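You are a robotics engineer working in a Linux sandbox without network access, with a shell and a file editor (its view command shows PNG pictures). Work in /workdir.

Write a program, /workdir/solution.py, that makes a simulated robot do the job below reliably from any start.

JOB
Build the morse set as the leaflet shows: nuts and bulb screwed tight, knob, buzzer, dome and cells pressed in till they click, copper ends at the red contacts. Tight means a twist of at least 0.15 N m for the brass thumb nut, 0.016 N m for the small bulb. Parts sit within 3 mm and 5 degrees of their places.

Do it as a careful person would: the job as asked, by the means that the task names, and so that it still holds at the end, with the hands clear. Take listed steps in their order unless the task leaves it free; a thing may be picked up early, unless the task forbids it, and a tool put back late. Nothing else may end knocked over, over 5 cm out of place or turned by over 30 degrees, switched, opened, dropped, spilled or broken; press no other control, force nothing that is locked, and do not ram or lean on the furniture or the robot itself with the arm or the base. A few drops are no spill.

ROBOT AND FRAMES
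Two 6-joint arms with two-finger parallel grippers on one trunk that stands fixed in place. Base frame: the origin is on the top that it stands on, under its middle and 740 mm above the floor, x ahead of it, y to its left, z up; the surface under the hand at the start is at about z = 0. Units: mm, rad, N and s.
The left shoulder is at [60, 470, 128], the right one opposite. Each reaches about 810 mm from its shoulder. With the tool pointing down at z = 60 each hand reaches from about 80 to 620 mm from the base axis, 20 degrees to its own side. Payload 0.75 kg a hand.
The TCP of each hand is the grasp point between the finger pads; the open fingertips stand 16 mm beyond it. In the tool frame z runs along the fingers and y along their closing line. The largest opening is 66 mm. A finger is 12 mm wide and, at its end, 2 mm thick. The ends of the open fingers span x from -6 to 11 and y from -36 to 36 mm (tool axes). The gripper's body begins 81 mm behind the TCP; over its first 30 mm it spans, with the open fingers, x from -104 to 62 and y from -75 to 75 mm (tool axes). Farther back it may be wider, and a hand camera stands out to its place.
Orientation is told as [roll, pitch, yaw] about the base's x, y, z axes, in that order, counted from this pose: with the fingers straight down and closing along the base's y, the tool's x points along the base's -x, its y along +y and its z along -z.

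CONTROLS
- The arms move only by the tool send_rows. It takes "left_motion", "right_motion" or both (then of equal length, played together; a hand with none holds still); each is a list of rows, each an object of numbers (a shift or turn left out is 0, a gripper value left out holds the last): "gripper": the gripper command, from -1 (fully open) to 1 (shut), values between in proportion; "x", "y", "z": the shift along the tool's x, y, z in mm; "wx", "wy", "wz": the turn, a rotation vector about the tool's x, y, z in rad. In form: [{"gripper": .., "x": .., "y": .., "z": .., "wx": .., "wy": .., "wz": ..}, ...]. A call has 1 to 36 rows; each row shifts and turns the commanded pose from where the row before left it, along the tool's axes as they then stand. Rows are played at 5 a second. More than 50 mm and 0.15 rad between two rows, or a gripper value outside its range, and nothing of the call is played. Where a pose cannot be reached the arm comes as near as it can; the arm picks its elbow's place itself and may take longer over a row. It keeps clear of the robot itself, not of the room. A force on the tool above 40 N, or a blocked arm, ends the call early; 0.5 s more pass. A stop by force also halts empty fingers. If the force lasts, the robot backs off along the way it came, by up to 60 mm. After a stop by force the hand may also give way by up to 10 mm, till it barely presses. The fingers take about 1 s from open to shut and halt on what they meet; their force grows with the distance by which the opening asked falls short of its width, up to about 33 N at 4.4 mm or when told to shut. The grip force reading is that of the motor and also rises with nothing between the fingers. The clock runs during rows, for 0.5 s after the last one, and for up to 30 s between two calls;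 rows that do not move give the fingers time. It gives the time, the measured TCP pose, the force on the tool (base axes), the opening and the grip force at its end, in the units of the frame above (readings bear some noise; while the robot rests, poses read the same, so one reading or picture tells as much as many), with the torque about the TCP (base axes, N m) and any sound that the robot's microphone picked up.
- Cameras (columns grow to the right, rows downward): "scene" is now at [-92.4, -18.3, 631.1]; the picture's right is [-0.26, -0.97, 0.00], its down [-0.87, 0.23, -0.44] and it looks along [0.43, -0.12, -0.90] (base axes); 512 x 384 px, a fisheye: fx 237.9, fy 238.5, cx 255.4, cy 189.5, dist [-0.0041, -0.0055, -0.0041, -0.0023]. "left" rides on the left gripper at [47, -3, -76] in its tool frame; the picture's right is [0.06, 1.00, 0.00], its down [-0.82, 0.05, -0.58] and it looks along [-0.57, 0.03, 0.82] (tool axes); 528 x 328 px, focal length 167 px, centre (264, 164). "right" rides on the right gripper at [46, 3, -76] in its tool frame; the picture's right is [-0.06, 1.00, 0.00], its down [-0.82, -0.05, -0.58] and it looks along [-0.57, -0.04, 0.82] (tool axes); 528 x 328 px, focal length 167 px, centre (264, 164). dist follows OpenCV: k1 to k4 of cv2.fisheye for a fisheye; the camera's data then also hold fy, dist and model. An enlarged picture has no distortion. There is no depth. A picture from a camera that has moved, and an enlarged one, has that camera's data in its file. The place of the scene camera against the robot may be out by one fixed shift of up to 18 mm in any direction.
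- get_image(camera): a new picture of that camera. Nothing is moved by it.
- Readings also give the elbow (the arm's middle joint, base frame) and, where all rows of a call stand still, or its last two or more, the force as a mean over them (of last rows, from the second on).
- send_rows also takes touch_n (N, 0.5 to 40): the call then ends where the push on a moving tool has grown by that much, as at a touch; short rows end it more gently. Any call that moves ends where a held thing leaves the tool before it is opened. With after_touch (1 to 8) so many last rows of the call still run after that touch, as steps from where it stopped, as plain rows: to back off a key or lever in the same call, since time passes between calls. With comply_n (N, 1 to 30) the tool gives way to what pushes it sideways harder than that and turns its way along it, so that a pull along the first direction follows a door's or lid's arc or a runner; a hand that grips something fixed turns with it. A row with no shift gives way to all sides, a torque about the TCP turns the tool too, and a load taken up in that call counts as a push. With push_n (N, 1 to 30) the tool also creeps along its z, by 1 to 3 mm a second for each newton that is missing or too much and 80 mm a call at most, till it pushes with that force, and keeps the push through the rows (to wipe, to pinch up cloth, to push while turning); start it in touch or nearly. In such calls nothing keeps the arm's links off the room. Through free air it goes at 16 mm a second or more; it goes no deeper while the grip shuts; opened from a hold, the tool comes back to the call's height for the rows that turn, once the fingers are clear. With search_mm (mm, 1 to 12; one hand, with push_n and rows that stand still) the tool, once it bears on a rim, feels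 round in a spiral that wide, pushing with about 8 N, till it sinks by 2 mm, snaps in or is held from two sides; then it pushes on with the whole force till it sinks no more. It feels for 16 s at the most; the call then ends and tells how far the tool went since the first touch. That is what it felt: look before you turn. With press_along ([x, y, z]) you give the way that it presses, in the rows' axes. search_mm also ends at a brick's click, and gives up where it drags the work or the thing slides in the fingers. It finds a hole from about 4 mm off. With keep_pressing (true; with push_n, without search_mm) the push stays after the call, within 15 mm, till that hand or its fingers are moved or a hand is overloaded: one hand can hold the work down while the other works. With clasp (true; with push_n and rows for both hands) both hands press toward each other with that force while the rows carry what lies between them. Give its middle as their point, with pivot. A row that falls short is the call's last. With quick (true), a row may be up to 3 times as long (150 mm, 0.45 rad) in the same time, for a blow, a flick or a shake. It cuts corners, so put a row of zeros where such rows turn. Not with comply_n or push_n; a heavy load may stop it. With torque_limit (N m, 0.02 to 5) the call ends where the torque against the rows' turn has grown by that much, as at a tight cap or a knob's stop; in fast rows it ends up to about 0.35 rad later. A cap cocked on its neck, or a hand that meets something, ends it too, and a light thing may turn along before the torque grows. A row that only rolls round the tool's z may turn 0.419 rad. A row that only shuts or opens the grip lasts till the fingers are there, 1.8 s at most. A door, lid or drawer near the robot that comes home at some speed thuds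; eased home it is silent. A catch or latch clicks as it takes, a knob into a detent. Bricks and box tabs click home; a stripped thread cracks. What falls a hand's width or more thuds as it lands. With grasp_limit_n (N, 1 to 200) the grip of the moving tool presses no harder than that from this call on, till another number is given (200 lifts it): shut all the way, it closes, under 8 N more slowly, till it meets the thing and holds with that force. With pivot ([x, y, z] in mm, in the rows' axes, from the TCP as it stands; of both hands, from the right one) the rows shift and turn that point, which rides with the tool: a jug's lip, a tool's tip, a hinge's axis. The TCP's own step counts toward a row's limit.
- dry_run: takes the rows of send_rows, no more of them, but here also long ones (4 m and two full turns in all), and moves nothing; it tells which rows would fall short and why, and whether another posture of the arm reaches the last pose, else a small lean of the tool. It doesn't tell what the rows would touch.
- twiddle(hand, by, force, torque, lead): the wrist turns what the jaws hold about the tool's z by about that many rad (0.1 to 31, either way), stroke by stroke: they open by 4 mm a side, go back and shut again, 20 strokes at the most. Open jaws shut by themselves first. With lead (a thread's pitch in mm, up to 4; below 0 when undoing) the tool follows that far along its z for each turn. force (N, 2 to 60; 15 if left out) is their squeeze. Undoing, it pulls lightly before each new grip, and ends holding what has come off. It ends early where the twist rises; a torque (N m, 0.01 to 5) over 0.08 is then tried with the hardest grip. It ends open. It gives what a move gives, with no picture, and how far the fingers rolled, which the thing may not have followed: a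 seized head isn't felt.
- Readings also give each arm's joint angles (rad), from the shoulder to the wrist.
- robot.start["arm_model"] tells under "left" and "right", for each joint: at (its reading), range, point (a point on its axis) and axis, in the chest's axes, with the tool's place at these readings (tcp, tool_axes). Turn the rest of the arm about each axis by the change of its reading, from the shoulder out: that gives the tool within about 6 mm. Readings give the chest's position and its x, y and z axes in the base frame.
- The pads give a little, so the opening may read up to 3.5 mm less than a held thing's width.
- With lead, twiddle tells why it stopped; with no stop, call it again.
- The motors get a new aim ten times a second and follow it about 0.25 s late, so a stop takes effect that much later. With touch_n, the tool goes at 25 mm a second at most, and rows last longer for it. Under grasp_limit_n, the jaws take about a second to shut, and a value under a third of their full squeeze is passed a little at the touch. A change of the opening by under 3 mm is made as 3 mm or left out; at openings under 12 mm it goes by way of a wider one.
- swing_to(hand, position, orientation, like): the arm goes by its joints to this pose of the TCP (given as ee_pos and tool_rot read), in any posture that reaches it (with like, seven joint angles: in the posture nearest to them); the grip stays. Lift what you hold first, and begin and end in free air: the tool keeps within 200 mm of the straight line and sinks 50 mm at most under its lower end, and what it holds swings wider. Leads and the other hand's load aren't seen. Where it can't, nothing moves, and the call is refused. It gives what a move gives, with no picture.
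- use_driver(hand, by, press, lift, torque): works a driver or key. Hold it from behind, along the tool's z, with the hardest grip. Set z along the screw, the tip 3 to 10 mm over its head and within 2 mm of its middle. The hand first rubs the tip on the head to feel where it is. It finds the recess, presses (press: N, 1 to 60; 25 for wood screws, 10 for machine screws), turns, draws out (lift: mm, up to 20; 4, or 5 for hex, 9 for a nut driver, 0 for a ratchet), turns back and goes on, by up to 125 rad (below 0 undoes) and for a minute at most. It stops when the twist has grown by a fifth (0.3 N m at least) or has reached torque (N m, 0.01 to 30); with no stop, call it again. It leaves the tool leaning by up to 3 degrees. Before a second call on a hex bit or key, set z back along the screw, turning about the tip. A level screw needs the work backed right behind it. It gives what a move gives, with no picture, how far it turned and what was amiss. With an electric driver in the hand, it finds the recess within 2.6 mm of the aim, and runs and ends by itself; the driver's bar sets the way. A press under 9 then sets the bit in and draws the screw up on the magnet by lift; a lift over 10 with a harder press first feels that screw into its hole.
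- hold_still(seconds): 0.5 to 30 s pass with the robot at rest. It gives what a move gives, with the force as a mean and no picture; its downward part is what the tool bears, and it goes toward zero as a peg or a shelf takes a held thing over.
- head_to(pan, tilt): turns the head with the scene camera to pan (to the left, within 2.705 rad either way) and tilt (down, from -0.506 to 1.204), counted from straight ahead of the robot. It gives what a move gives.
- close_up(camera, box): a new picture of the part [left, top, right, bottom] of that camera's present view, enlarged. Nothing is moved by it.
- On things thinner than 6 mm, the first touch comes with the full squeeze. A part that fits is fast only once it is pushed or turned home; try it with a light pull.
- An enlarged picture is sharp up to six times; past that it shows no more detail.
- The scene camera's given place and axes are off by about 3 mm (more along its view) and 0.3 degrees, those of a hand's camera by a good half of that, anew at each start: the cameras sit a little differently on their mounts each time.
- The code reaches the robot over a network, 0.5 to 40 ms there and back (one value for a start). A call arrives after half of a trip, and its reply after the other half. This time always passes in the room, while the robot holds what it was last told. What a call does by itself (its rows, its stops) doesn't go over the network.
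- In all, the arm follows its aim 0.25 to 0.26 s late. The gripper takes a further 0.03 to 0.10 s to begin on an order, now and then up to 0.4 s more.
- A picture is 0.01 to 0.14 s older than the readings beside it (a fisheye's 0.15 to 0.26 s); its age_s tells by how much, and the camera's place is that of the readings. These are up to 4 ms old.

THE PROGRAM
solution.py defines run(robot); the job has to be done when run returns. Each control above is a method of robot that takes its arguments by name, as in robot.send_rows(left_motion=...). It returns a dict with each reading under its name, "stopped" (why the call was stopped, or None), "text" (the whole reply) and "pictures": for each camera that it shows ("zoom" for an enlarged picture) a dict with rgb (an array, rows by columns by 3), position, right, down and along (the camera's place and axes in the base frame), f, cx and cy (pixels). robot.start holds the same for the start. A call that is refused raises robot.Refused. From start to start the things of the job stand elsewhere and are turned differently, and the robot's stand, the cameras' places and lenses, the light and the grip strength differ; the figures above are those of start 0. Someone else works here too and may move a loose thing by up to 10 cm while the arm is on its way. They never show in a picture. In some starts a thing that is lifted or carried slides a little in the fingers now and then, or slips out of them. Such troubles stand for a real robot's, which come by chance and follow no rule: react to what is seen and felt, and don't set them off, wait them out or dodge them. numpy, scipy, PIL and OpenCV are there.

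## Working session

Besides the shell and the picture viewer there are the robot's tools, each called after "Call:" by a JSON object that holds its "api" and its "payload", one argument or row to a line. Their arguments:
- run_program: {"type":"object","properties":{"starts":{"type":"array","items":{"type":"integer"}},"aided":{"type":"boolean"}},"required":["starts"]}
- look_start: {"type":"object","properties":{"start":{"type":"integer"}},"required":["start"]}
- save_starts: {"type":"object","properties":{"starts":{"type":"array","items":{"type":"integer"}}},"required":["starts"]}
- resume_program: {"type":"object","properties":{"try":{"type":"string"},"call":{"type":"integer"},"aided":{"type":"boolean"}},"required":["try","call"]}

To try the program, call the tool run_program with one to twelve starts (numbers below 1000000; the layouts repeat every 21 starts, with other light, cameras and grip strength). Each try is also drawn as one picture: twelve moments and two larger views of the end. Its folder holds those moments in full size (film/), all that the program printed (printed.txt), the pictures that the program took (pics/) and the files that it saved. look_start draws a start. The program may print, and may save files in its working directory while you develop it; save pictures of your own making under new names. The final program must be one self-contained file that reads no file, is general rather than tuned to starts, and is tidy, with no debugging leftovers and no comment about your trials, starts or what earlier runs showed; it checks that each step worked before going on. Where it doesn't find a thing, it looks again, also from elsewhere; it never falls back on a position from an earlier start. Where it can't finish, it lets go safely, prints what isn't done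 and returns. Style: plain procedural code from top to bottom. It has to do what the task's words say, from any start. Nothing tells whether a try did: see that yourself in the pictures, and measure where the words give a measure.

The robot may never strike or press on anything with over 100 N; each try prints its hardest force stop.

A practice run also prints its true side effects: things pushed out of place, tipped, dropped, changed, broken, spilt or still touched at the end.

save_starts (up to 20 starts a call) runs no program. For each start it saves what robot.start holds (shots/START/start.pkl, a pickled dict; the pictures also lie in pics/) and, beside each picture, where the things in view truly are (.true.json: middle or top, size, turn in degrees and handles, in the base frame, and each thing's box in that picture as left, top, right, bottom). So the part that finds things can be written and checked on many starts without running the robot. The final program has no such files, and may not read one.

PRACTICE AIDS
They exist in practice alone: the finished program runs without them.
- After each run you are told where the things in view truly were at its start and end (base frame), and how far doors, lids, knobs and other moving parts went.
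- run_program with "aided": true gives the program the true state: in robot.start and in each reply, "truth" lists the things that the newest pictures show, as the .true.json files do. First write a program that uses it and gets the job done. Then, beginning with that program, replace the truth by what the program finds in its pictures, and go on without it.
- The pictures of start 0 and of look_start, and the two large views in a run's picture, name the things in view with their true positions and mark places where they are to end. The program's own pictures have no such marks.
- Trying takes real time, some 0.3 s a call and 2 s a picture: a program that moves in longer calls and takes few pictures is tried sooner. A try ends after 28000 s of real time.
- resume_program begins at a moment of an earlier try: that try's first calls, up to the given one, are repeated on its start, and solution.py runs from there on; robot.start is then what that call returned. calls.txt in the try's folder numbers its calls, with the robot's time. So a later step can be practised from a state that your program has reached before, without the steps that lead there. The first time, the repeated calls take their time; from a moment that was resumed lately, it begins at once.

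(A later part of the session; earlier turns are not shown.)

```bash
cd /workdir; cat dev/plan.py dev/shapes.py
```

```text
from find import *

# ---------------------------------------------------------------- choosing grips and ways

RELAY = (12, -14)  # a free spot on the board, where a part can wait for the other hand or for a better grip
# Grades of ease: the least bend of the elbow (rad); the least room from the robot's own body and from other things;
# and the play of the open fingers around a part in an unusual grip (mm).
EASY, FAIR, TIGHT, CRAMPED = (dict(zip(('elbow', 'margin', 'room', 'play'), grade))
                              for grade in ((0.85, 18, 1, 11), (0.8, 6, 1, 11), (0, 2, 1, 11), (0, 2, -2, 6)))


def yaw_of(hand):
    return heading(hand @ pose(rotation=DOWN))


def safe_height(arm, *poses):
    """The height at which the hand and its load, which may droop, pass over everything: upright or turned like these."""
    highest = max(42, *(corners_of(*body)[:, 2].max() for body in obstacles(arm['scene']) if body[0] is not LEAFLET))
    corners, droop = np.r_[corners_of(GRIPPER_BODY, np.eye(4)), [(0, 0, 16)]], 0.08
    if arm['held']:
        load = SHAPES[kind(arm['held'][0])], arm['held'][1]
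        corners, droop = np.r_[corners, corners_of(*load)], max(droop, np.hypot(*middle_of(*load)[:2]) / 350)
    hanging = np.concatenate([corners @ turn.T for turn in [DOWN, *(T[:3, :3] for T in poses)]])
    return highest + 16 - (hanging[:, 2] - droop * np.linalg.norm(hanging[:, :2], axis=1)).min()


def dry_run(arm, path):
    """Whether the robot can follow these joint angles without meeting itself."""
    some = np.linspace(0, len(path) - 1, min(len(path), 30)).round().astype(int)
    poses = [arm['sent']] + [forward(arm, aim_for(path[k]))[0] for k in some]
    rows = [as_row(gap(a, b)) for a, b in zip(poses, poses[1:])]
    CALLS[0] += 1  # DEV
    try:
        text = arm['robot'].dry_run(**{arm['hand'] + '_motion': rows})['text']
    except arm['robot'].Refused as refusal:
        note('dry run refused', refusal)
        return False
    if 'fall short' in text: note('   dry run', text[:300].replace('\n', ' '))  # DEV
    return 'fall short' not in text


def route(arm, target, spare=0, then=()):
    """Joint angles up to a safe height, across and down to the target, and on through the poses of then; or None."""
    here = hand_pose(arm)
    height = safe_height(arm, here, target) + spare
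    start, end = (raised(T, max(0, height - T[2, 3])) for T in (here, target))
    if np.linalg.norm(here[:2, 3] - target[:2, 3]) < 25 and np.abs(gap(here, target)[3:]).max() < 0.3:
        ways = [[(raised(here, max(0, target[2, 3] - here[2, 3])), 12)]]
    else:
        middle = (start[:3, 3] + end[:3, 3]) / 2
        out = np.r_[max(middle[0], 200), middle[1:]]
        ways = [[(start, 12)] + [(T, 35) for T in [*way, end]]
                for way in ([], [pointing_down(out)], [pose(out, start[:3, :3]), pose(out, end[:3, :3])])]
        ways.append([(raised(here, 12), 6), (pointing_down(out, yaw_of(here)), 20), (end, 35)])
    for way in ways:
        stops = way + [(target, 10)]
        legs = [leg for leg, last in zip(stops, [(here,)] + stops) if np.abs(gap(last[0], leg[0])).max() > 1e-3]
        try:
            path = path_through(arm, arm['joints'], legs or [(target, 2)])
            more = [joint_path(arm, path[-1], T, 30)[-1] for T in then]
        except Trouble:
            continue
        if dry_run(arm, path[::len(path) // 20 + 1] + path[-1:] + more):
            return path
    return None


def travel(arm, target, opening=None):
    settle_aim(arm)
    path = route(arm, target)
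    if path is None:
        raise Trouble('there is no way there')
    follow(arm, path, opening)


def park(arm):
    spot = pointing_down((290, 480 if arm['hand'] == 'left' else -480, 230))
    if np.linalg.norm(hand_pose(arm)[:3, 3] - spot[:3, 3]) > 30:
        travel(arm, spot)


def awkwardness(arm, T, fingers, around, preferred, ease):
    """How poorly this pose suits the hand; infinite where it is out of reach, too cramped, or has failed twice."""
    room = clearance([(fingers + GRIPPER_BODY, T)], around)
    misses = sum((np.abs(gap(T, U)) < (6, 6, 2, 0.3, 0.3, 0.3)).all() for U in arm['scene']['missed'])
    if room < ease['room'] or misses > 1:
        return np.inf
    poses = T, raised(T, max(0, safe_height(arm, T) + 12 - T[2, 3]))
    joints = [joints_for(arm, U) for U in poses]
    if joints[0][2] < ease['elbow'] or not all(within_reach(arm, U, q, 0.05) and q[4] > 0.3 for U, q in zip(poses, joints)):
        return np.inf
    yaw = np.angle(np.exp(1j * (yaw_of(T) - preferred)))
    return abs(yaw) + 4 * tilt_of(T, -UP) ** 2 + 0.4 * max(0, 7 - room) + 3 * max(0, 0.9 - joints[0][2]) + 2 * misses


def workable(arms, arm, T, margin):
    """Whether the hand can get to this pose, with this much room around it. The other arm is parked for it."""
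    park(*(other for other in arms if other is not arm))
    around = [pose(margin * np.array(way)) @ T for way in ((1, 0, -0.5), (0, 1, -0.5), (-1, 0, -0.5), (0, -1, -0.5))]
    return route(arm, raised(T, 30), 12, around) is not None


def grips_for(sort, usual, play):
    """Ways to hold a part: the hand's pose in the part's frame, the part's width there, the opening, and a risk."""
    part, grips = PARTS[sort], []
    listed = [((part['along'], 0, part['tips'] + 3), 0, 0, part['width'])] + OTHER_GRIPS[sort] * (not usual)
    for rank, (point, about_x, about_z, width) in enumerate(listed):
        for flip in (0, 180)[:1 + (part['alike'] == 1 or about_x != 0)]:
            for pitch in [0] if usual or about_x else range(-180, 180, 10) if sort in ROUND else (-30, 0, 30):
                turn = Rotation.from_euler('XZY', (about_x, about_z + flip, pitch), degrees=True).as_matrix()
                grips.append({'pose': pose(point, turn @ DOWN) @ pose((-part['aside'], 0, -13)), 'width': width,
                              'open': part['open'] if usual else width + play, 'risk': 0.2 * rank})
    return grips


def ways_to_lie(sort, poses, grip):
    """The like poses of a part in which this grip is from above; on a round part it must also close level."""
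    count = PARTS[sort]['alike']
    ways = [(U, U @ grip['pose']) for T in poses for U in (turned(T, 2 * np.pi * k / count) for k in range(count))]
    return [T for T, hand in ways if tilt_of(hand, -UP) < 1.1 and (abs(hand[2, 1]) < 0.2 or sort not in ROUND)]


def plan_transfer(arms, thing, goals, usual, preferred, ease):
    """The best way to take the thing to one of the goals: an arm, its grip, and the poses at both ends; or None."""
    sort, options = thing['kind'], []
    around = obstacles(arms[0]['scene'], thing)
    for grip in grips_for(sort, usual, ease['play']):
        fingers = finger_shape(grip['open'], grip['width'] + 2)
        ways = [ways_to_lie(sort, poses, grip) for poses in ([thing['pose']], goals)]
        for arm in arms if all(ways) else []:
            ends = []
            for poses, yaw in zip(ways, (preferred, PARTS[sort]['yaw'])):
                if all(ends):
                    costs = [(awkwardness(arm, T @ grip['pose'], fingers, around, yaw, ease), T) for T in poses]
                    ends.append(sorted((cost for cost in costs if cost[0] < np.inf), key=lambda cost: cost[0]))
            if all(ends):
                options.append((grip['risk'] + ends[0][0][0] + ends[1][0][0], arm, grip, ends))
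    for _, arm, grip, ends in sorted(options, key=lambda option: option[0])[:12]:
        chosen = [next((T for _, T in end if workable(arms, arm, T @ grip['pose'], ease['margin'])), None) for end in ends]
        if all(T is not None for T in chosen):
            return arm, grip, *chosen
    return None


def waiting_places(arms, thing, tilt):
    """The poses in which a part can be let go, tilted so far, to wait. A lying one gets its top toward a shoulder."""
    sort, scene = thing['kind'], arms[0]['scene']
    if sort == 'strip':
        rests = [T @ pose((0, 40, STRIP_REST)) for tray, T in scene['trays'] if tray is KEY_TRAY]
        return [turned(T, np.pi * (T[:3, 0] @ thing['pose'][:3, 0] < 0)) for T in rests]
    spot, around, places = apply(board_pose(scene['place']), (*RELAY, BOARD_TOP)), obstacles(scene, thing), []
    for turn in scene['place'][2] + np.radians(np.arange(0, 360, 30) if tilt or sort not in ROUND else [0]):
        T = posed(sort, spot, (turn, tilt, 0) if sort in ROUND else (turn, 0, tilt))
        T = raised(T, BOARD_TOP - corners_of(SHAPES[sort], T)[:, 2].min())
        handy = tilt < 0.9 or any(unit(arm['points'][0] - spot) @ T[:3, 2] > 0.6 * np.sin(tilt) for arm in arms)
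        if handy and clearance([(SHAPES[sort], raised(T, 1))], around) > 0:
            places.append(T)
    return places


def plan_errand(arms, name, thing, attempt):
    """Chooses an arm and a grip that take the thing to its seat, or else to a place where it lies better."""
    scene, sort = arms[0]['scene'], thing['kind']
    board, tilt = board_pose(scene['place']), tilt_of(thing['pose'])
    # The goal (None for the seat, else the tilt in which it is to wait), whether the grip is the usual one, the ease.
    choices = [(None, True, EASY), (None, True, FAIR), (0, True, FAIR), (None, True, TIGHT), (0, False, FAIR), (0, False, TIGHT)]
    choices += [(tilt - less, False, TIGHT) for less in np.radians([90, 70, 40, 0]) if tilt - less > 0.25 and sort != 'strip']
    choices.append((tilt * (tilt > 0.6), False, CRAMPED))
    if sort == 'strip' and all(np.hypot(*gap(T, thing['pose'])[1:3]) > 6 for T in waiting_places(arms, thing, 0)):
        choices.sort(key=lambda choice: choice[0] is None)  # only on its rests is the strip sure to lie level
    for goal, usual, ease in choices:
        direct = goal is None or (goal == 0 and sort == 'bulb')
        if not direct and thing.get('relayed') and abs(goal - tilt) < 0.25:
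            continue
        goals = [board @ SEATS[name]] if direct else waiting_places(arms, thing, goal)
        plan = plan_transfer(arms, thing, goals, usual, 1.1 * attempt, ease)
        if plan:
            arm, grip, thing['pose'], end = plan
            note('PLAN', name, arm['hand'], 'direct' if direct else 'relay %d' % np.degrees(goal), usual, ease['margin'], 'yaw', np.degrees([yaw_of(T @ grip['pose']) for T in plan[2:]]), 'tilt', np.degrees([tilt_of(T @ grip['pose'], -UP) for T in plan[2:]]), 'grip', apply(grip['pose'], (PARTS[sort]['aside'], 0, 13)), grip['width'])
            return arm, {'thing': thing, 'grip': grip, 'seat': inverse(board) @ end, 'direct': direct, 'usual': usual,
                         'setbacks': 0, 'misses': 0}
    raise Trouble('no hand can take the %s where it lies' % sort)
from vis import *

# ---------------------------------------------------------------- the kit (mm; the board's x runs right, y ahead)

BOARD_TOP, TRAY_FLOOR, STRIP_REST = 18.0, 4.0, 16.0
STUDS = [(-95, -55), (-40, -55)]
POST, RING, SOCKET = (85, -55), (28, 40), (92, 40)
HOLDERS = [(-92, 35), (-34, 35)]


def board_shape():
    top = BOARD_TOP
    shape = [box('wood', (-124.2, 124.2), (-84.15, 84.15), (0, top - 0.5), trust=0.3),
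             box('wood', (-123.2, 123.2), (-83.2, 83.2), (1, top), trust=0),
             lathe('brass', [(4.86, top), (4.86, 26.8), (4.06, 27.6)], POST, 20),
             lathe('white', [(18.9, top), (18.9, 24.05)], RING), disc('any', 15.32, 24.05, RING),
             lathe('white', [(19.87, top), (19.87, 21.8)], SOCKET),
             lathe('brass', [(11.55, 21.8), (11.55, 30.3)], SOCKET, creases=True), disc('any', 5.08, 30.3, SOCKET)]
    shape += [lathe('brass', [(2.87, top), (2.87, 36.85), (2.07, 37.65)], stud, 20) for stud in STUDS]
    for x, y in HOLDERS:
        floor, paint = 21.25, (21.25, 21.35)
        shape += [box('dark', (x - 16.3, x + 16.3), (y - 28.75, y + 28.75), (top, floor), trust=0.5),
                  box('white', (x - 8.57, x + 8.57), (y + 11.35, y + 15.55), paint),
                  box('white', (x - 2.1, x + 2.1), (y + 4.88, y + 22.02), paint),
                  box('white', (x - 7.37, x + 7.37), (y - 14.65, y - 10.9), paint)]
        for side, end in ((-1, 'dark'), (1, 'red')):
            shape += [box('dark', (x + side * 13.65, x + side * 16.38), (y - 28.65, y + 28.65), (floor, 28.4), trust=0.5),
                      box(end, (x - 12.6, x + 12.6), (y + side * 25.9, y + side * 28.8), (floor, 38.8), trust=0.5)]
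    for material, path in [('dark', [(-98, 6), (-113, -8), (-116, -30), (-112, -47)]),
                           ('dark', [(-63.9, 62), (-62.2, 9)]),
                           ('red', [(-9, 73.9), (24, 72.2)]), ('red', [(29, 72), (88, 73.9)]),
                           ('red', [(28, 60), (27.9, 69)]), ('red', [(92, 61), (91.9, 70)]),
                           ('green', [(43.5, 29.4), (58, 12), (60, -30), (81.5, -51.5)]),
                           ('green', [(75.4, 29), (66, 12), (61, -6.1)])]:
        shape += wire(material, path, top + 0.78, 0.72)
    return shape


def tray_shape(x, y):
    shape = [box('grey', (-x, x), (-y, y), (0, TRAY_FLOOR))]
    for side in (-1, 1):
        shape += [box('grey', (-x, x), (side * y, side * (y - 3)), (TRAY_FLOOR, 13)),
                  box('grey', (side * x, side * (x - 3)), (-y, y), (TRAY_FLOOR, 13))]
    return shape


def finger_shape(*openings):
    """Both fingers in the tool's frame, as they pass through these openings: wedges, and roots that only hide things."""
    wedge = [(x, y, 16) for x in (-1.1, 8.9) for y in (-0.08, 1.4)] + [(x, y, -24) for x in (-15.6, 17) for y in (4, 18.8)]
    root = [(x, y, z) for x, z, inner, outer in [(-17, -24, 4, 19), (18, -24, 4, 19), (-29, -52, 6, 27), (25, -36, 5, 26),
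                                                 (32, -48, 5, 25), (32, -58, 5, 25), (20, -74, 6, 25), (-20, -74, 6, 25)]
            for y in (inner, outer)]
    return [solid(material, [(x, side * (y + opening / 2), z) for opening in openings for x, y, z in corners], trust=trust)
            for side in (-1, 1) for material, corners, trust in (('dark', wedge, 1), ('any', root, 0))]


def lying(material, profile, **options):
    """A turned solid about the x axis; the profile lists (radius, x)."""
    return solid(material, [(x, r * np.cos(a), r * np.sin(a)) for r, x in profile for a in np.arange(40) * np.pi / 20],
                 **options)


BOARD = board_shape()
UNDER_BOARD = [box('table', (-135, 135), (-95, 95), (-1, 0), trust=0)]
TABLE_TOP = [box('table', (-1000, 1000), (-1000, 1000), (-50, 0), trust=0)]
KEY_TRAY = tray_shape(134, 84) + [box('grey', (x - 4, x + 4), ys, (TRAY_FLOOR, top), trust=0) for x in (-60, 60)
                                  for ys, top in (((22, 25), 19), ((25, 55), STRIP_REST), ((55, 58), 19))]
LAMP_TRAY = (tray_shape(109, 84) + [box('grey', (30, 70), (y - 1.5, y + 1.5), (TRAY_FLOOR, 11), trust=0) for y in (-50, -20, 20, 50)]
             + [lathe('grey', [(1.6, TRAY_FLOOR), (1.6, 13)], (7.6 * np.cos(a) - 70, 7.6 * np.sin(a)), 6, trust=0)
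                for a in np.arange(10) * np.pi / 5])
GRIPPER_BODY = [box('any', (-104, 62), (-75, 75), (-130, -81), trust=0), box('any', (-50, 50), (-50, 50), (-240, -130), trust=0)]
ROBOT_FEET = [((0, 0), 45)] + [((x, y), radius) for x, radius in ((60, 120), (-40, 70)) for y in (-470, 470)]
LEAFLET = [solid('any', [(x, y, z) for x, z in ((0, 0), (134, 265), (193, 0)) for y in (-300, 300)], trust=0)]
LEAFLET_FOOT = [box('grey', (0, 24), (-210, 210), (0, 1)), box('table', (-14, 0), (-210, 210), (0, 1))]
SHAPES = {
    'spacer': [box('dark', (-42.35, 42.35), (-10.95, 10.95), (0, 11.9), creases=True)]
              + [disc('black', 3.65, 11.9, (x, 0), sides=24) for x in (-27.5, 27.5)],
    'strip': [box('brass', (-104.8, 104.8), (-9.7, 9.7), (0.3, 1)),
              lathe('brass', [(2.7, 1), (2.7, 9.4), (2.1, 10)], (90, 0), 20, creases=True)]
             + [disc('any', 3.68, 1, (x, 0), sides=24, trust=3) for x in (-90, -35)],
    'nut': [lathe('brass', [(12.25, 4.5), (12.22, 14.5)], creases=True), disc('black', 2.95, 14.5, sides=24),
            lathe('brass', [(7.3, 0.1), (7.3, 4.5)], sides=24), disc('any', 7.4, 0.03), disc('black', 3.05, 0, sides=24)],
    'knob': [lathe('dark', [(9.85, 0), (9.85, 1.5), (7.5, 6)], trust=0.3, creases=True), disc('black', 3, 0, sides=24),
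             lathe('dark', [(7.5, 6), (7.5, 11)], sides=24, trust=0.3), disc('dark', 13.62, 21.2, trust=2),
             lathe('dark', [(13.2, 10.4), (14.85, 12), (14.85, 19), (13.5, 21.1)], trust=0.15)],
    'buzzer': [lathe('dark', [(14.92, 0), (14.92, 18.5), (13.75, 19.6)]), disc('white', 11.03, 19.6),
               disc('dark', 9.4, 19.63), disc('brass', 3.2, 19.66, sides=20)],
    'bulb': [lathe('glass', [(4.8, 13), (6.55, 15), (6.55, 26.3), (6, 27.5), (3, 30)], sides=24),
             disc('any', 3.05, 30, sides=24, trust=0.4),
             lathe('any', [(2, 0), (4.5, 2.4), (4.5, 13)], sides=24, trust=0.3)],
    'dome': [lathe('red', [(14.66, 0), (14.66, 28.3), (13.6, 32.3), (10.9, 35.2), (6, 37.5), (2, 38)])],
    'cell': [lying('blue', [(12.2, -24.4), (12.88, -23.7), (12.88, 10.7)]),
             lying('copper', [(12.88, 10.7), (12.88, 22.35), (12.2, 23.05)]),
             lying('grey', [(3.3, 23.05), (3.3, 25.2)], trust=0.3)]}


# Where each part belongs on the board, in the leaflet's order.
SEATS = {'spacer': pose((-67.5, -55, BOARD_TOP)), 'strip': pose((-5, -55, 30)),
         'nut 1': pose((*STUDS[0], 31)), 'nut 2': pose((*STUDS[1], 31)), 'knob': pose((*POST, 31)),
         'buzzer': pose((*RING, BOARD_TOP)), 'bulb': pose((*SOCKET, 21.8)), 'dome': pose((*SOCKET, 21.8)),
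         'cell 1': pose((*HOLDERS[0], 34.1), (0, 0, np.pi / 2)), 'cell 2': pose((*HOLDERS[1], 34.1), (0, 0, np.pi / 2))}

# alike: in how many turns it looks the same; turn step: of the search for it (degrees);
# tips, along: where the fingertips take it; aside: from the hand's roll axis; open, width, squeeze: the fingers;
# entry, stop: how far above its seat it first meets the board, and where it comes to bear; fix: what makes it fast;
# yaw: how the hand is best turned over the seat.
COLUMNS = ('alike', 'turn step', 'tips', 'along', 'aside', 'open', 'width', 'squeeze', 'entry', 'stop', 'fix', 'yaw')
PARTS = {sort: dict(zip(COLUMNS, values)) for sort, values in {
    'spacer': (2, 10, 3, 0, 3.5, 44, 20.8, 200, 19.7, 0, None, 0),
    'strip': (1, 3, -7, -6, 3.5, 40, 18.9, 200, 7.7, 0, None, 0),
    'nut': (12, 360, 6.5, 0, 1.5, 40, 24.1, 200, 6.7, 5.5, 'screw', 1),
    'knob': (12, 360, 12.5, 0, 3, 46, 28.5, 200, 9, 2, 'press', -1),
    'buzzer': (12, 360, 9, 0, 3, 46, 28.5, 200, 6, 1.5, 'press', 0),
    'bulb': (12, 360, 18, 0, 1.5, 30, 12.2, 13, 8.5, 5.5, 'screw', 1),
    'dome': (12, 360, 18, 0, 3, 46, 28.2, 200, 30, 2, 'press', 0),
    'cell': (1, 15, -2.5, 0, 2.5, 42, 24.5, 200, 17.6, 8.5, 'press', 0)}.items()}
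ROUND = ('nut', 'knob', 'buzzer', 'bulb', 'dome')
# Further grips, the safer ones first, for a part that lies awkwardly: the point between the pads, the hand's turns
# about the part's x and z (degrees), and the part's width there.
OTHER_GRIPS = {'spacer': [((x, y, z), turn, 0, width) for x in (0, -20, 20, -34, 34)
                          for y, z, turn, width in ((0, 9, 0, 20.8), (3, 6, -90, 11))] + [((0, 0, 12.5), 0, 0, 20.8)],
               'strip': [((x, 0, z), 0, 0, 18.9) for z in (-4, -1.5, 0.5) for x in (-6, 25, -30, 55, -60)]
                        + [((90, 0, 5), 0, 90, 4.5)],
               'cell': [((x, 0, z), 0, 0, 24) for z in (0.5, 7) for x in (0, -12, 12)] + [((0, 0, 3), 0, 90, 48.5)],
               'nut': [((0, 0, 6), 0, 0, 24.1), ((0, 0, 7), 90, 0, 14)],
               'knob': [((0, 0, 13), 0, 0, 28.5), ((0, 0, 10.6), 90, 0, 20.5)],
               'buzzer': [((0, 0, 10), 90, 0, 19)], 'bulb': [((0, 0, 8), 0, 0, 8.5)], 'dome': [((0, 0, z), 0, 0, 28.2) for z in (7, 14)]}
# How a part may lie once it has fallen, as heading, pitch and roll (degrees).
ANY_TILT = [(turn, tilt, 0) for tilt, step in ((0, 360), (30, 45), (60, 30), (90, 20), (120, 30), (150, 45), (180, 360))
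            for turn in range(0, 360, step)]
TUMBLES = {'spacer': [(turn, tilt, roll) for turn in (-8, 0, 8) for tilt in (-20, 0, 20) for roll in (-25, 0, 25, 90)],
           'strip': [(turn, tilt, roll) for turn in (0, 180) for tilt in (-7, 0, 7) for roll in (-20, 0, 20)],
           'cell': [(turn + end, tilt, 0) for turn in (-12, 0, 12) for end in (0, 180) for tilt in (-20, 0, 20)]}
# The pitches and rolls (degrees) in which a part is at rest on a flat top.
STANCES = {'spacer': [(0, 0), (0, 90)], 'strip': [(0, 0)], 'nut': [(0, 0), (41, 0), (90, 0), (180, 0)],
           'knob': [(0, 0), (61, 0), (90, 0), (180, 0)], 'buzzer': [(0, 0), (90, 0), (180, 0)],
           'bulb': [(0, 0), (90, 0), (180, 0)], 'dome': [(0, 0), (90, 0)], 'cell': [(0, 0)]}
NUT_TWIST, BULB_TWIST = 0.2, 0.07  # the least twist of the wrist (N m), its own friction included, that shows them to be tight
```

```bash
cd /workdir; cat dev/find.py dev/see.py
```

```text
from see import *

# ---------------------------------------------------------------- finding things on the table

GRID = 2.0
TABLE = np.stack(np.meshgrid(np.arange(-60, 520, GRID), np.arange(-560, 560, GRID), indexing='ij'), -1)


def likeness(colours):
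    """How much each colour looks like each material, from 0 to 1."""
    def features(rgb):
        return np.log(rgb + 20) @ np.array([[0.15, 1, 0], [0.15, -1, 0.8], [0.15, 0, -0.8]])

    a, b = features(colours.astype(np.float32)), features(PALETTE)
    distance = (a ** 2).sum(-1)[..., None] - 2 * a @ b.T + (b ** 2).sum(-1)
    weights = np.exp(-distance / 0.04)
    weights[..., [DARK, BLACK]] = weights[..., [DARK, BLACK]].max(-1, keepdims=True)
    return (weights / np.maximum(weights.max(-1, keepdims=True), 0.05)).astype(np.float32)


def margin_in(picture, points):
    """How many pixels inside the picture's border these points lie."""
    pixels = project(picture, apply(inverse(picture['pose']), points))
    return np.minimum(pixels, picture['rgb'].shape[1::-1] - pixels).min(-1), pixels


def top_view(pictures, height):
    """The materials at this height, seen from straight above; later pictures cover earlier ones."""
    points = np.concatenate([TABLE, np.full_like(TABLE[..., :1], height)], -1)
    view = np.zeros(points.shape, np.float32)
    for picture in pictures:
        margin, pixels = margin_in(picture, points)
        view[margin > 2] = colours_at(picture, pixels)[margin > 2]
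    return likeness(view)


def stencils(shape, rest):
    """For each material a filter that answers to the shape from above, and against more of the same around it."""
    half = int(np.linalg.norm(corners_of(shape, rest)[:, :2], axis=1).max() / GRID) + 6
    steps = np.arange(-half, half + 1) * GRID
    flat = np.stack(np.meshgrid(steps, steps, indexing='ij'), -1).reshape(-1, 2)
    depth, material, _ = cast_rays([(shape, pose((0, 0, -5000)) @ rest)], np.column_stack([flat / 5000, -np.ones(len(flat))]))
    material, inside = material.reshape(2 * half + 1, -1), np.isfinite(depth).reshape(2 * half + 1, -1).astype(np.uint8)
    counts = np.bincount(material[material != ANY])
    band = cv2.dilate(inside, np.ones((9, 9))) > cv2.dilate(inside, np.ones((3, 3)))
    filters = {m: (material == m) / np.sqrt(counts[m]) / np.sqrt(counts).sum() for m in np.flatnonzero(counts > 0.02 * counts.sum())}
    filters[counts.argmax()] = filters[counts.argmax()] - 0.7 * band / band.sum()
    return filters


def candidates(view, shape, rest, turns, count, allowed=True, apart=20):
    """The places and turns at which the top view looks most like the shape."""
    filters, scores = stencils(shape, rest), []
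    for turn in turns:
        score = 0
        for material, stencil in filters.items():
            middle = (len(stencil) - 1) / 2
            spin = cv2.getRotationMatrix2D((middle, middle), np.degrees(turn), 1)
            score = score + cv2.filter2D(view[..., material], -1, cv2.warpAffine(stencil, spin, stencil.shape),
                                         borderType=cv2.BORDER_CONSTANT)
        scores.append(score)
    best, which = np.max(scores, 0) * allowed, np.argmax(scores, 0)
    found = []
    for _ in range(count):
        cell = np.unravel_index(best.argmax(), best.shape)
        found.append(pose((*TABLE[cell], 0), (0, 0, turns[which[cell]])) @ rest)
        best[np.linalg.norm(TABLE - TABLE[cell], axis=-1) < apart] = -1
    return found


def agreement(picture, shape, T, others):
    """How far the picture shows the shape's colours where it should, and where nothing else explains them."""
    pixels = project(picture, apply(T, np.concatenate([s['corners'] for s in shape])))
    spots = np.stack(np.meshgrid(*np.linspace(pixels.min(0), pixels.max(0), 40).T), -1)
    rays = rays_at(picture, spots.reshape(-1, 2))
    (_, material, owner), behind = cast_rays([(shape, T), *others], rays), cast_rays(others, rays)[1]
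    own = np.isin(owner, [id(s) for s in shape]) & (material != ANY)
    colours = colours_at(picture, spots).reshape(-1, 3)
    alike = likeness(colours)
    alike[colours[:, 0] > 240, BRASS] = 1  # brass glares
    return (alike[own, material[own]] * (material != behind)[own]).mean() if own.any() else 0.0


def best_picture(pictures, shape, T):
    return max(pictures, key=lambda picture: min(margin_in(picture, corners_of(shape, T))[0].min(), 5) * picture['f'])


def confirm(pictures, shape, guess, around, height_doubt=2.0, tilt_doubt=0.3):
    """Fits a candidate in the picture that shows it best; gives its merit and its pose."""
    picture = best_picture(pictures, shape, guess)
    to_camera = inverse(picture['pose'])
    others = [(body, to_camera @ T) for body, T in around]
    spread = level_scatter(shape, guess, (10, 10, height_doubt), (tilt_doubt, tilt_doubt, max(8, tilt_doubt)))
    T = slide_shape(picture, shape, to_camera @ guess, 6, others, 1.0)[0]
    reaches = (4, 3, 2, 1.5) + (1.5, 1, 0.8) * (tilt_doubt > 1)
    T, share, _ = fit_shape([picture], shape, to_camera @ guess, spread, others, reaches, T)
    return share * agreement(picture, shape, T, others), picture['pose'] @ T


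def attitude(sort, T):
    """A part's heading, pitch and roll, leaving out turns about its own axis, which only the spacer shows well."""
    if sort in ROUND:
        return np.array([np.arctan2(T[1, 2], T[0, 2]), tilt_of(T), 0])
    return np.array([heading(T), -np.arcsin(np.clip(T[2, 0], -1, 1)), np.arctan2(T[2, 1], T[2, 2]) * (sort == 'spacer')])


def posed(sort, middle, angles):
    """The pose of a part that has its middle here, and this heading, pitch and roll."""
    return pose(middle, Rotation.from_euler('ZYX', angles).as_matrix()) @ pose(-middle_of(SHAPES[sort], np.eye(4)))


def recognise(pictures, sort, guess, around, reach, count):
    """The merit and the pose of a part within reach (mm) of the guess, which may lie in any way.

    The pose that explains the most edges wins; those in which the part would be at rest on a flat top are favoured."""
    shape = from_afar(SHAPES[sort])
    picture, middle = best_picture(pictures, shape, guess), middle_of(shape, guess)
    to_camera = inverse(picture['pose'])
    others = [(body, to_camera @ T) for body, T in around]
    pixels = reach * picture['f'] / apply(to_camera, middle)[2]
    shifts = [x * guess[:3, 0] for x in (range(-48, 49, 24) if sort == 'strip' else [0])]
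    slid = [slide_shape(picture, shape, to_camera @ posed(sort, middle + shift, angles), pixels, others, max(1, pixels / 14))
            for shift in shifts for angles in np.radians(TUMBLES.get(sort, ANY_TILT)) + (heading(guess), 0, 0)]
    fits = []
    for T, _ in sorted(slid, key=lambda found: -found[1])[:count]:
        fits.append((*confirm([picture], shape, picture['pose'] @ T, around, 4, 12), 0.72))
        turn, *tilts = attitude(sort, fits[-1][1])
        stance = min(np.radians(STANCES[sort]), key=lambda stance: np.abs(stance - tilts).sum())
        T = grounded(sort, posed(sort, middle_of(shape, fits[-1][1]), (turn, *stance)), picture['pose'][:3, 3], around)
        fits.append((*confirm([picture], shape, T, around), 1))
    merit, T, _ = max(fits, key=lambda fit: fit[2] * fit[0] * len(outline(picture, shape, to_camera @ fit[1], others)['points']) ** 0.5)
    return merit, posed(sort, middle_of(shape, T), attitude(sort, T))


def end_for_end(picture, T):
    """The strip's pose, or the same with its ends swapped: whichever has its inner hole where the picture shows one."""
    rings = np.array([[(r * np.cos(a) - 35, r * np.sin(a), 1) for a in np.arange(16) * np.pi / 8] for r in (1, 2.5, 4, 5.5)])

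    def unevenness(U):
        colours = colours_at(picture, margin_in(picture, apply(U, rings))[1])
        return np.abs(contrast(colours[:-1], colours[1:])).sum()

    return max((T, turned(T, np.pi)), key=unevenness)


def heading(T):
    return np.arctan2(T[1, 0], T[0, 0])


def turned(T, angle):
    return T @ pose(rotation=(0, 0, angle))


def clearance(bodies, others):
    """About how near the edges and middles of these bodies come to the others; below 0 they overlap."""
    points = np.concatenate([apply(T, np.r_[s['points'][::3], [s['middle']]]) for shape, T in bodies for s in shape])
    least = 30.0
    for shape, T in others:
        local = apply(inverse(T), points)
        for s in shape:
            near = local[np.linalg.norm(local - s['middle'], axis=1) < s['radius'] + least]
            if len(near):
                least = min(least, (near @ s['planes'][:, :3].T + s['planes'][:, 3]).max(1).min())
    return least


def obstacles(scene, apart_from=None):
    return ([(TABLE_TOP, np.eye(4)), (assembly(scene), board_pose(scene['place'])), (LEAFLET, scene['leaflet'])]
            + scene['trays'] + [(SHAPES[thing['kind']], thing['pose']) for thing in scene['loose'] if thing is not apart_from])


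def settled(shape, T, around, tilt=0.0):
    """The shape's pose once it has sunk onto what is under it, in the lowest place nearby, tilting this far at most."""
    points, middle = apply(T, np.concatenate([s['points'][::4] for s in shape])), middle_of(shape, T)
    shifts = 2.0 * np.array([(x, y) for x in range(-2, 3) for y in range(-2, 3) if abs(x) + abs(y) < 3])
    flat = (points[:, :2] - middle[:2] + shifts[:, None]).reshape(-1, 2)
    above = pose((-middle[0], -middle[1], -1e5))
    depth = cast_rays([(body, above @ U) for body, U in around], np.column_stack([flat / 1e5, -np.ones(len(flat))]))[0]
    levers = np.column_stack([np.ones(len(points)), points[:, :2] - middle[:2]])
    sinkings = [linprog((1, 0, 0), -levers, points[:, 2] - ground, bounds=[(None, None)] + [(-tilt, tilt)] * 2).x
                if tilt else np.r_[(ground - points[:, 2]).max(), 0, 0] for ground in (1e5 - depth).reshape(len(shifts), -1)]
    rise, slope_x, slope_y = min(sinkings, key=lambda sinking: sinking[0])
    return pose(middle + rise * UP, (slope_y, -slope_x, 0)) @ pose(-middle) @ T


def scene_pictures(robot, pan):
    """Three enlarged pictures from the head that cover the work's part of the table."""
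    robot.head_to(pan=pan, tilt=1.2)
    whole, pictures = robot.get_image(camera='scene')['pictures']['scene'], []
    for y in (260, -290, 0):
        ray = apply(inverse(camera_pose(whole)), (170, y, 10))
        middle = whole['f'] * np.arctan2(np.hypot(*ray[:2]), ray[2]) * unit(ray[:2]) + (whole['cx'], whole['cy'])
        window = np.r_[middle - 70, middle + 70].round().astype(int).tolist()
        pictures.append(robot.close_up(camera='scene', box=window)['pictures']['zoom'])
        pictures[-1]['pose'] = camera_pose(pictures[-1])
    CALLS[0] += 5  # DEV
    return pictures


def free_table(scene, pictures):
    """The cells of the top view where things can lie, and which these pictures from one place show."""
    cells, eye = np.concatenate([TABLE, 0 * TABLE[..., :1]], -1), pictures[0]['pose'][:3, 3]
    leaflet = pose(-eye) @ scene['leaflet'] @ pose((-16, 0, 0))
    allowed = np.isinf(cast_rays([(LEAFLET, leaflet)], cells.reshape(-1, 3) - eye)[0]).reshape(TABLE.shape[:2])
    for middle, radius in ROBOT_FEET:
        allowed &= np.linalg.norm(TABLE - middle, axis=-1) > radius
    return allowed & np.any([margin_in(picture, cells)[0] > 10 for picture in pictures], 0)


def find_board(scene, pictures):
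    """Finds the board, the leaflet and the trays. The board's apparent size tells how high the camera truly is."""
    shape, table = assembly(scene), [(TABLE_TOP, np.eye(4))]
    guesses = candidates(top_view(pictures, BOARD_TOP), shape, np.eye(4), np.radians(np.arange(0, 360, 5)), 4)
    merit, board = max((confirm(pictures, shape, T, [], 12) for T in guesses + [board_pose(scene['place'])]), key=lambda f: f[0])
    note('scene board', merit, board[:3, 3], np.degrees(heading(board)))
    if merit < 0.4:
        return False
    spots = apply(board, [(x, y, BOARD_TOP) for x in range(-60, 41, 10) for y in (-30, -20, -10)])
    light = np.median(colours_at(pictures[-1], margin_in(pictures[-1], spots)[1][None])[0], 0) / COLOURS['wood']
    note('light', light)
    for picture in pictures:
        picture['pose'], picture['smooth'] = raised(picture['pose'], -board[2, 3]), picture['smooth'] / light.astype(np.float32)
    scene['place'], scene['trays'] = np.r_[board[:2, 3], heading(board)], []
    scene['leaflet'] = candidates(top_view(pictures, 0), LEAFLET_FOOT, np.eye(4), np.radians(np.arange(-40, 41, 2)), 1)[0]
    view, allowed = top_view(pictures, 9), free_table(scene, pictures)
    for tray in (KEY_TRAY, LAMP_TRAY):
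        guesses = candidates(view, tray, np.eye(4), np.radians(np.arange(-45, 46, 3)), 2, allowed, 150)
        merit, T = max((confirm(pictures, tray, T, table, 0.5) for T in guesses), key=lambda f: f[0])
        note('scene tray', merit, T[:3, 3], np.degrees(heading(T)))
        if merit > 0.3:
            scene['trays'].append((tray, board_pose((*T[:2, 3], heading(T)))))
            allowed &= np.linalg.norm(TABLE - T[:2, 3], axis=-1) > 150
    return True


def grounded(sort, T, eye, around):
    """Moves a part along the line of sight until it rests on what is under it."""
    shape, tilt = SHAPES[sort], 0.2 * (sort in ('spacer', 'strip'))
    middle = middle_of(shape, T)
    rise = middle_of(shape, settled(shape, T, around, tilt))[2] - middle[2]
    return settled(shape, pose((middle - eye) * rise / (middle - eye)[2]) @ T, around, tilt)


def sightings(pictures, sort, around, allowed, fallen):
    """Merits and poses of what looks like a part of this kind, which stands upright unless it may have fallen."""
    shape, eye = SHAPES[sort], pictures[-1]['pose'][:3, 3]
    rest = pose((STRIP_REST if sort == 'strip' else TRAY_FLOOR - corners_of(shape, np.eye(4))[:, 2].min()) * UP)
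    heights = corners_of(shape, rest)[:, 2]
    view = top_view(pictures, 0.7 * heights.max() + 0.3 * heights.min())
    turns = np.radians(np.arange(0, 360, PARTS[sort]['turn step']))
    found = []
    for guess in candidates(view, shape, rest, turns, 14 if len(turns) == 1 else 5, allowed):
        guess = grounded(sort, guess, eye, around)
        if fallen:
            found.append(recognise(pictures, sort, guess, around, 12, 3))
        else:
            fits = [confirm(pictures, shape, turned(guess, a), around) for a in (0, np.pi)[:1 + (PARTS[sort]['alike'] == 1)]]
            found += [(merit, pose(T[:3, 3], (0, 0, heading(T)))) for merit, T in fits]
    return [(merit, grounded(sort, T, eye, around)) for merit, T in found if merit > (0.3 if fallen else 0.4)]


def find_parts(scene, pictures, wanted, fallen):
    """Adds to the loose parts those of the wanted kinds that these pictures show: upright, or else lying in any way."""
    around, allowed, wanted = obstacles(scene), free_table(scene, pictures), list(wanted)
    found = [(merit, T, sort) for sort in dict.fromkeys(wanted) for merit, T in sightings(pictures, sort, around, allowed, fallen)]
    for merit, T, sort in sorted(found, key=lambda f: -f[0]):
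        if sort in wanted and clearance([(SHAPES[sort], T)], around) > -3:
            note('scene', sort, merit, middle_of(SHAPES[sort], T), np.degrees(attitude(sort, T)))
            scene['loose'].append({'kind': sort, 'pose': T, 'fallen': fallen})
            around.append((SHAPES[sort], T))
            wanted.remove(sort)
from arm import *

# ---------------------------------------------------------------- looking with a hand's camera


def scatter(mm, degrees):
    """The covariance of a pose that is unsure by so much along and about its axes."""
    return np.diag(np.r_[np.broadcast_to(mm, 3), np.radians(np.broadcast_to(degrees, 3))] ** 2)


def level_scatter(shape, T, mm, degrees):
    """The same for a shape at this pose, but along and about level axes through its middle."""
    level = carried(pose(-middle_of(shape, T)) @ T)
    return level @ scatter(mm, degrees) @ level.T


def camera_at(arm):
    return hand_pose(arm) @ arm['mount']


def photograph(arm, points=None, margin=8):
    """A picture from the hand: the whole view, or the part of it that holds these points."""
    if points is None:
        picture = arm['robot'].get_image(camera=arm['hand'])['pictures'][arm['hand']]
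    else:
        lens = arm['lens']
        size = np.array(lens['rgb'].shape[1::-1])
        pixels = np.clip(project(lens, apply(inverse(camera_at(arm)), points)), 0, size)
        half = size / 2 * np.clip(((np.ptp(pixels, axis=0) + 2 * margin) / size).max(), 0.22, 0.9)
        middle = np.clip((pixels.min(0) + pixels.max(0)) / 2, half, size - half)
        window = np.r_[middle - half, middle + half].round().astype(int).tolist()
        picture = arm['robot'].close_up(camera=arm['hand'], box=window)['pictures']['zoom']
    CALLS[0] += 1  # DEV
    arm['joints'] = solve_joints(arm, camera_pose(picture) @ inverse(arm['read mount']), arm['joints'])
    return picture


def hand_bodies(arm, with_part=True):
    """The fingers and what they hold, as the camera sees them."""
    to_camera = inverse(arm['mount'])
    if arm['held'] is None:
        return [(finger_shape(arm['width']), to_camera)]
    name, T = arm['held']
    return [(finger_shape(arm['width'] + 1), to_camera)] + [(SHAPES[kind(name)], to_camera @ T)] * with_part


def kind(name):
    return name.split()[0]


def find_mount(arm):
    """Finds where the camera sits, from the open fingers in its picture."""
    fingers, guess = finger_shape(arm['width']), inverse(arm['read mount'])
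    pictures = [photograph(arm), photograph(arm, apply(hand_pose(arm), [(0, -45, 16), (0, 45, 16), (0, 0, -10)]))]
    fits = [fit_shape(pictures, fingers, guess, scatter(3, 0.15), start=nudged(guess, np.r_[shift, 0, 0, 0]))
            for shift in [(0, 0, 0), (3, 0, -2), (-3, 0, 2), (2, 0, 3), (-2, 0, -3)]]
    T, share, _ = max(fits, key=lambda fit: fit[1])
    note('mount', gap(guess, T), [round(f[1], 2) for f in fits])
    snap('mount', pictures[1], [(fingers, T)])
    if share > 0.8:
        arm['mount'] = inverse(T)
    return share > 0.8


def board_pose(place):
    return pose((place[0], place[1], 0), (0, 0, place[2]))


def assembly(scene, apart_from=None):
    """The board with the parts that are on it so far."""
    return BOARD + [s for name, shape in scene['fitted'].items() if name != apart_from for s in shape]


def look_at_board(arm, pictures, drift, search=0, also=()):
    """The board's pose as these pictures show it, or None.

    The arm's errors and the board's place (x, y, turn) are estimated together, as in a Kalman filter;
    drift is how far the board may have gone since the last look (mm, degrees)."""
    scene = arm['scene']
    shape = assembly(scene) + UNDER_BOARD
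    state = np.r_[arm['errors'], scene['place']]

    def expected(x):
        return inverse(hand_pose(arm, errors=x[:12]) @ arm['mount']) @ board_pose(x[12:])

    guess = expected(state)
    slopes = np.column_stack([gap(guess, expected(state + 1e-5 * step)) / 1e-5 for step in np.eye(15)])
    doubt = arm['doubt'] + np.diag(np.r_[np.zeros(12), drift[0], drift[0], np.radians(drift[1])] ** 2)
    to_board = carried(arm['mount'] @ guess)
    spread = slopes @ doubt @ slopes.T + to_board @ scatter(0.3, 0.15) @ to_board.T

    def hiding(T):
        return hand_bodies(arm) + [(part, T @ seat) for part, seat in also]

    T = guess
    if search:
        turns = [pose(rotation=guess[:3, 2] * angle) @ guess for angle in (-0.09, -0.045, 0, 0.045, 0.09)]
        T = max((slide_shape(pictures[0], shape, turn, search, hiding(turn)) for turn in turns), key=lambda s: s[1])[0]
        T = fit_shape(pictures[:1], shape, guess, spread, hiding(T), (6, 5, 4, 3, 2), T)[0]
    T, share, information = fit_shape(pictures, shape, guess, spread, hiding(T), (4, 2.5, 1.5, 0.8, 0.8), T)
    note('board', share, gap(guess, T) * [1, 1, 1, 57.3, 57.3, 57.3], 'sd', np.sqrt(np.diag(np.linalg.inv(information + np.linalg.inv(spread)))) * [1, 1, 1, 57.3, 57.3, 57.3])
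    snap('board', pictures[0], [(shape, T)], hiding(T))
    if share < 0.55:
        return None
    gain = doubt @ slopes.T @ np.linalg.inv(spread)
    state = state + gain @ gap(guess, T)
    arm['doubt'] = doubt - gain @ (spread - np.linalg.inv(np.linalg.inv(spread) + information)) @ gain.T
    arm['errors'], scene['place'] = state[:12], state[12:]
    note('  errors', np.degrees(state[:6]), state[6:9], np.degrees(state[9:12]), state[12:14], np.degrees(state[14]))
    return camera_at(arm) @ T


def track_board(arm, pictures, also=()):
    for drift, search in (((1.0, 0.4), 0), ((10, 3), 24), ((25, 5), 54)):
        board = look_at_board(arm, pictures, drift, search, also)
        if board is not None:
            return board
    raise Trouble('the board is not where it was')


def from_afar(shape):
    """The shape with all its edges trusted alike, and its glass white, as it looks while it mirrors no hand."""
    return [dict(s, trust=float(s['trust'] > 0), material=WHITE if s['material'] == GLASS else s['material']) for s in shape]


def look_at_part(arm, pictures, name, expected, spread, around=(), search=0, reaches=(3, 2, 1, 0.6, 0.6)):
    """A part's pose and the share of its outline that these pictures show; around lists what else is there."""
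    to_camera = inverse(camera_at(arm))
    shape, guess = SHAPES[kind(name)], to_camera @ expected
    others = hand_bodies(arm, False) + [(body, to_camera @ T) for body, T in around]
    T = guess
    if search:
        pixels = search * pictures[0]['f'] / np.linalg.norm(guess[:3, 3])
        sought = from_afar(shape) if search > 10 and name == 'bulb' else shape
        T = slide_shape(pictures[0], sought, guess, pixels, others, max(1.5, pixels / 16))[0]
    T, share, information = fit_shape(pictures, shape, guess, spread, others, reaches, T)
    note(name, share, gap(guess, T) * [1, 1, 1, 57.3, 57.3, 57.3], 'sd', np.sqrt(np.diag(np.linalg.inv(information + np.linalg.inv(spread)))) * [1, 1, 1, 57.3, 57.3, 57.3])
    snap(name, pictures[-1], [(shape, T)], others)
    return camera_at(arm) @ T, share


# DEV
SNAPS = [0]
def snap(tag, picture, bodies=(), others=()):
    import os
    os.makedirs('snap', exist_ok=True)
    im = cv2.resize(picture['rgb'], None, fx=1.5, fy=1.5, interpolation=cv2.INTER_CUBIC)
    for i, (sh, T) in enumerate(bodies):
        for p in outline(picture, sh, T, [b for j, b in enumerate(bodies) if j != i] + list(others))['pixels']:
            x, y = (p * 1.5).astype(int); im[y, x] = [(0, 255, 255), (255, 0, 255), (0, 255, 0)][i % 3]
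    SNAPS[0] += 1
    cv2.putText(im, '%d %s' % (SNAPS[0], tag), (4, 16), 0, 0.55, (255, 255, 0), 1)
    cv2.imwrite('snap/%03d.jpg' % SNAPS[0], im[..., ::-1], [cv2.IMWRITE_JPEG_QUALITY, 93, cv2.IMWRITE_JPEG_SAMPLING_FACTOR, cv2.IMWRITE_JPEG_SAMPLING_FACTOR_444])
    note('      snap', SNAPS[0], tag)
# END
```

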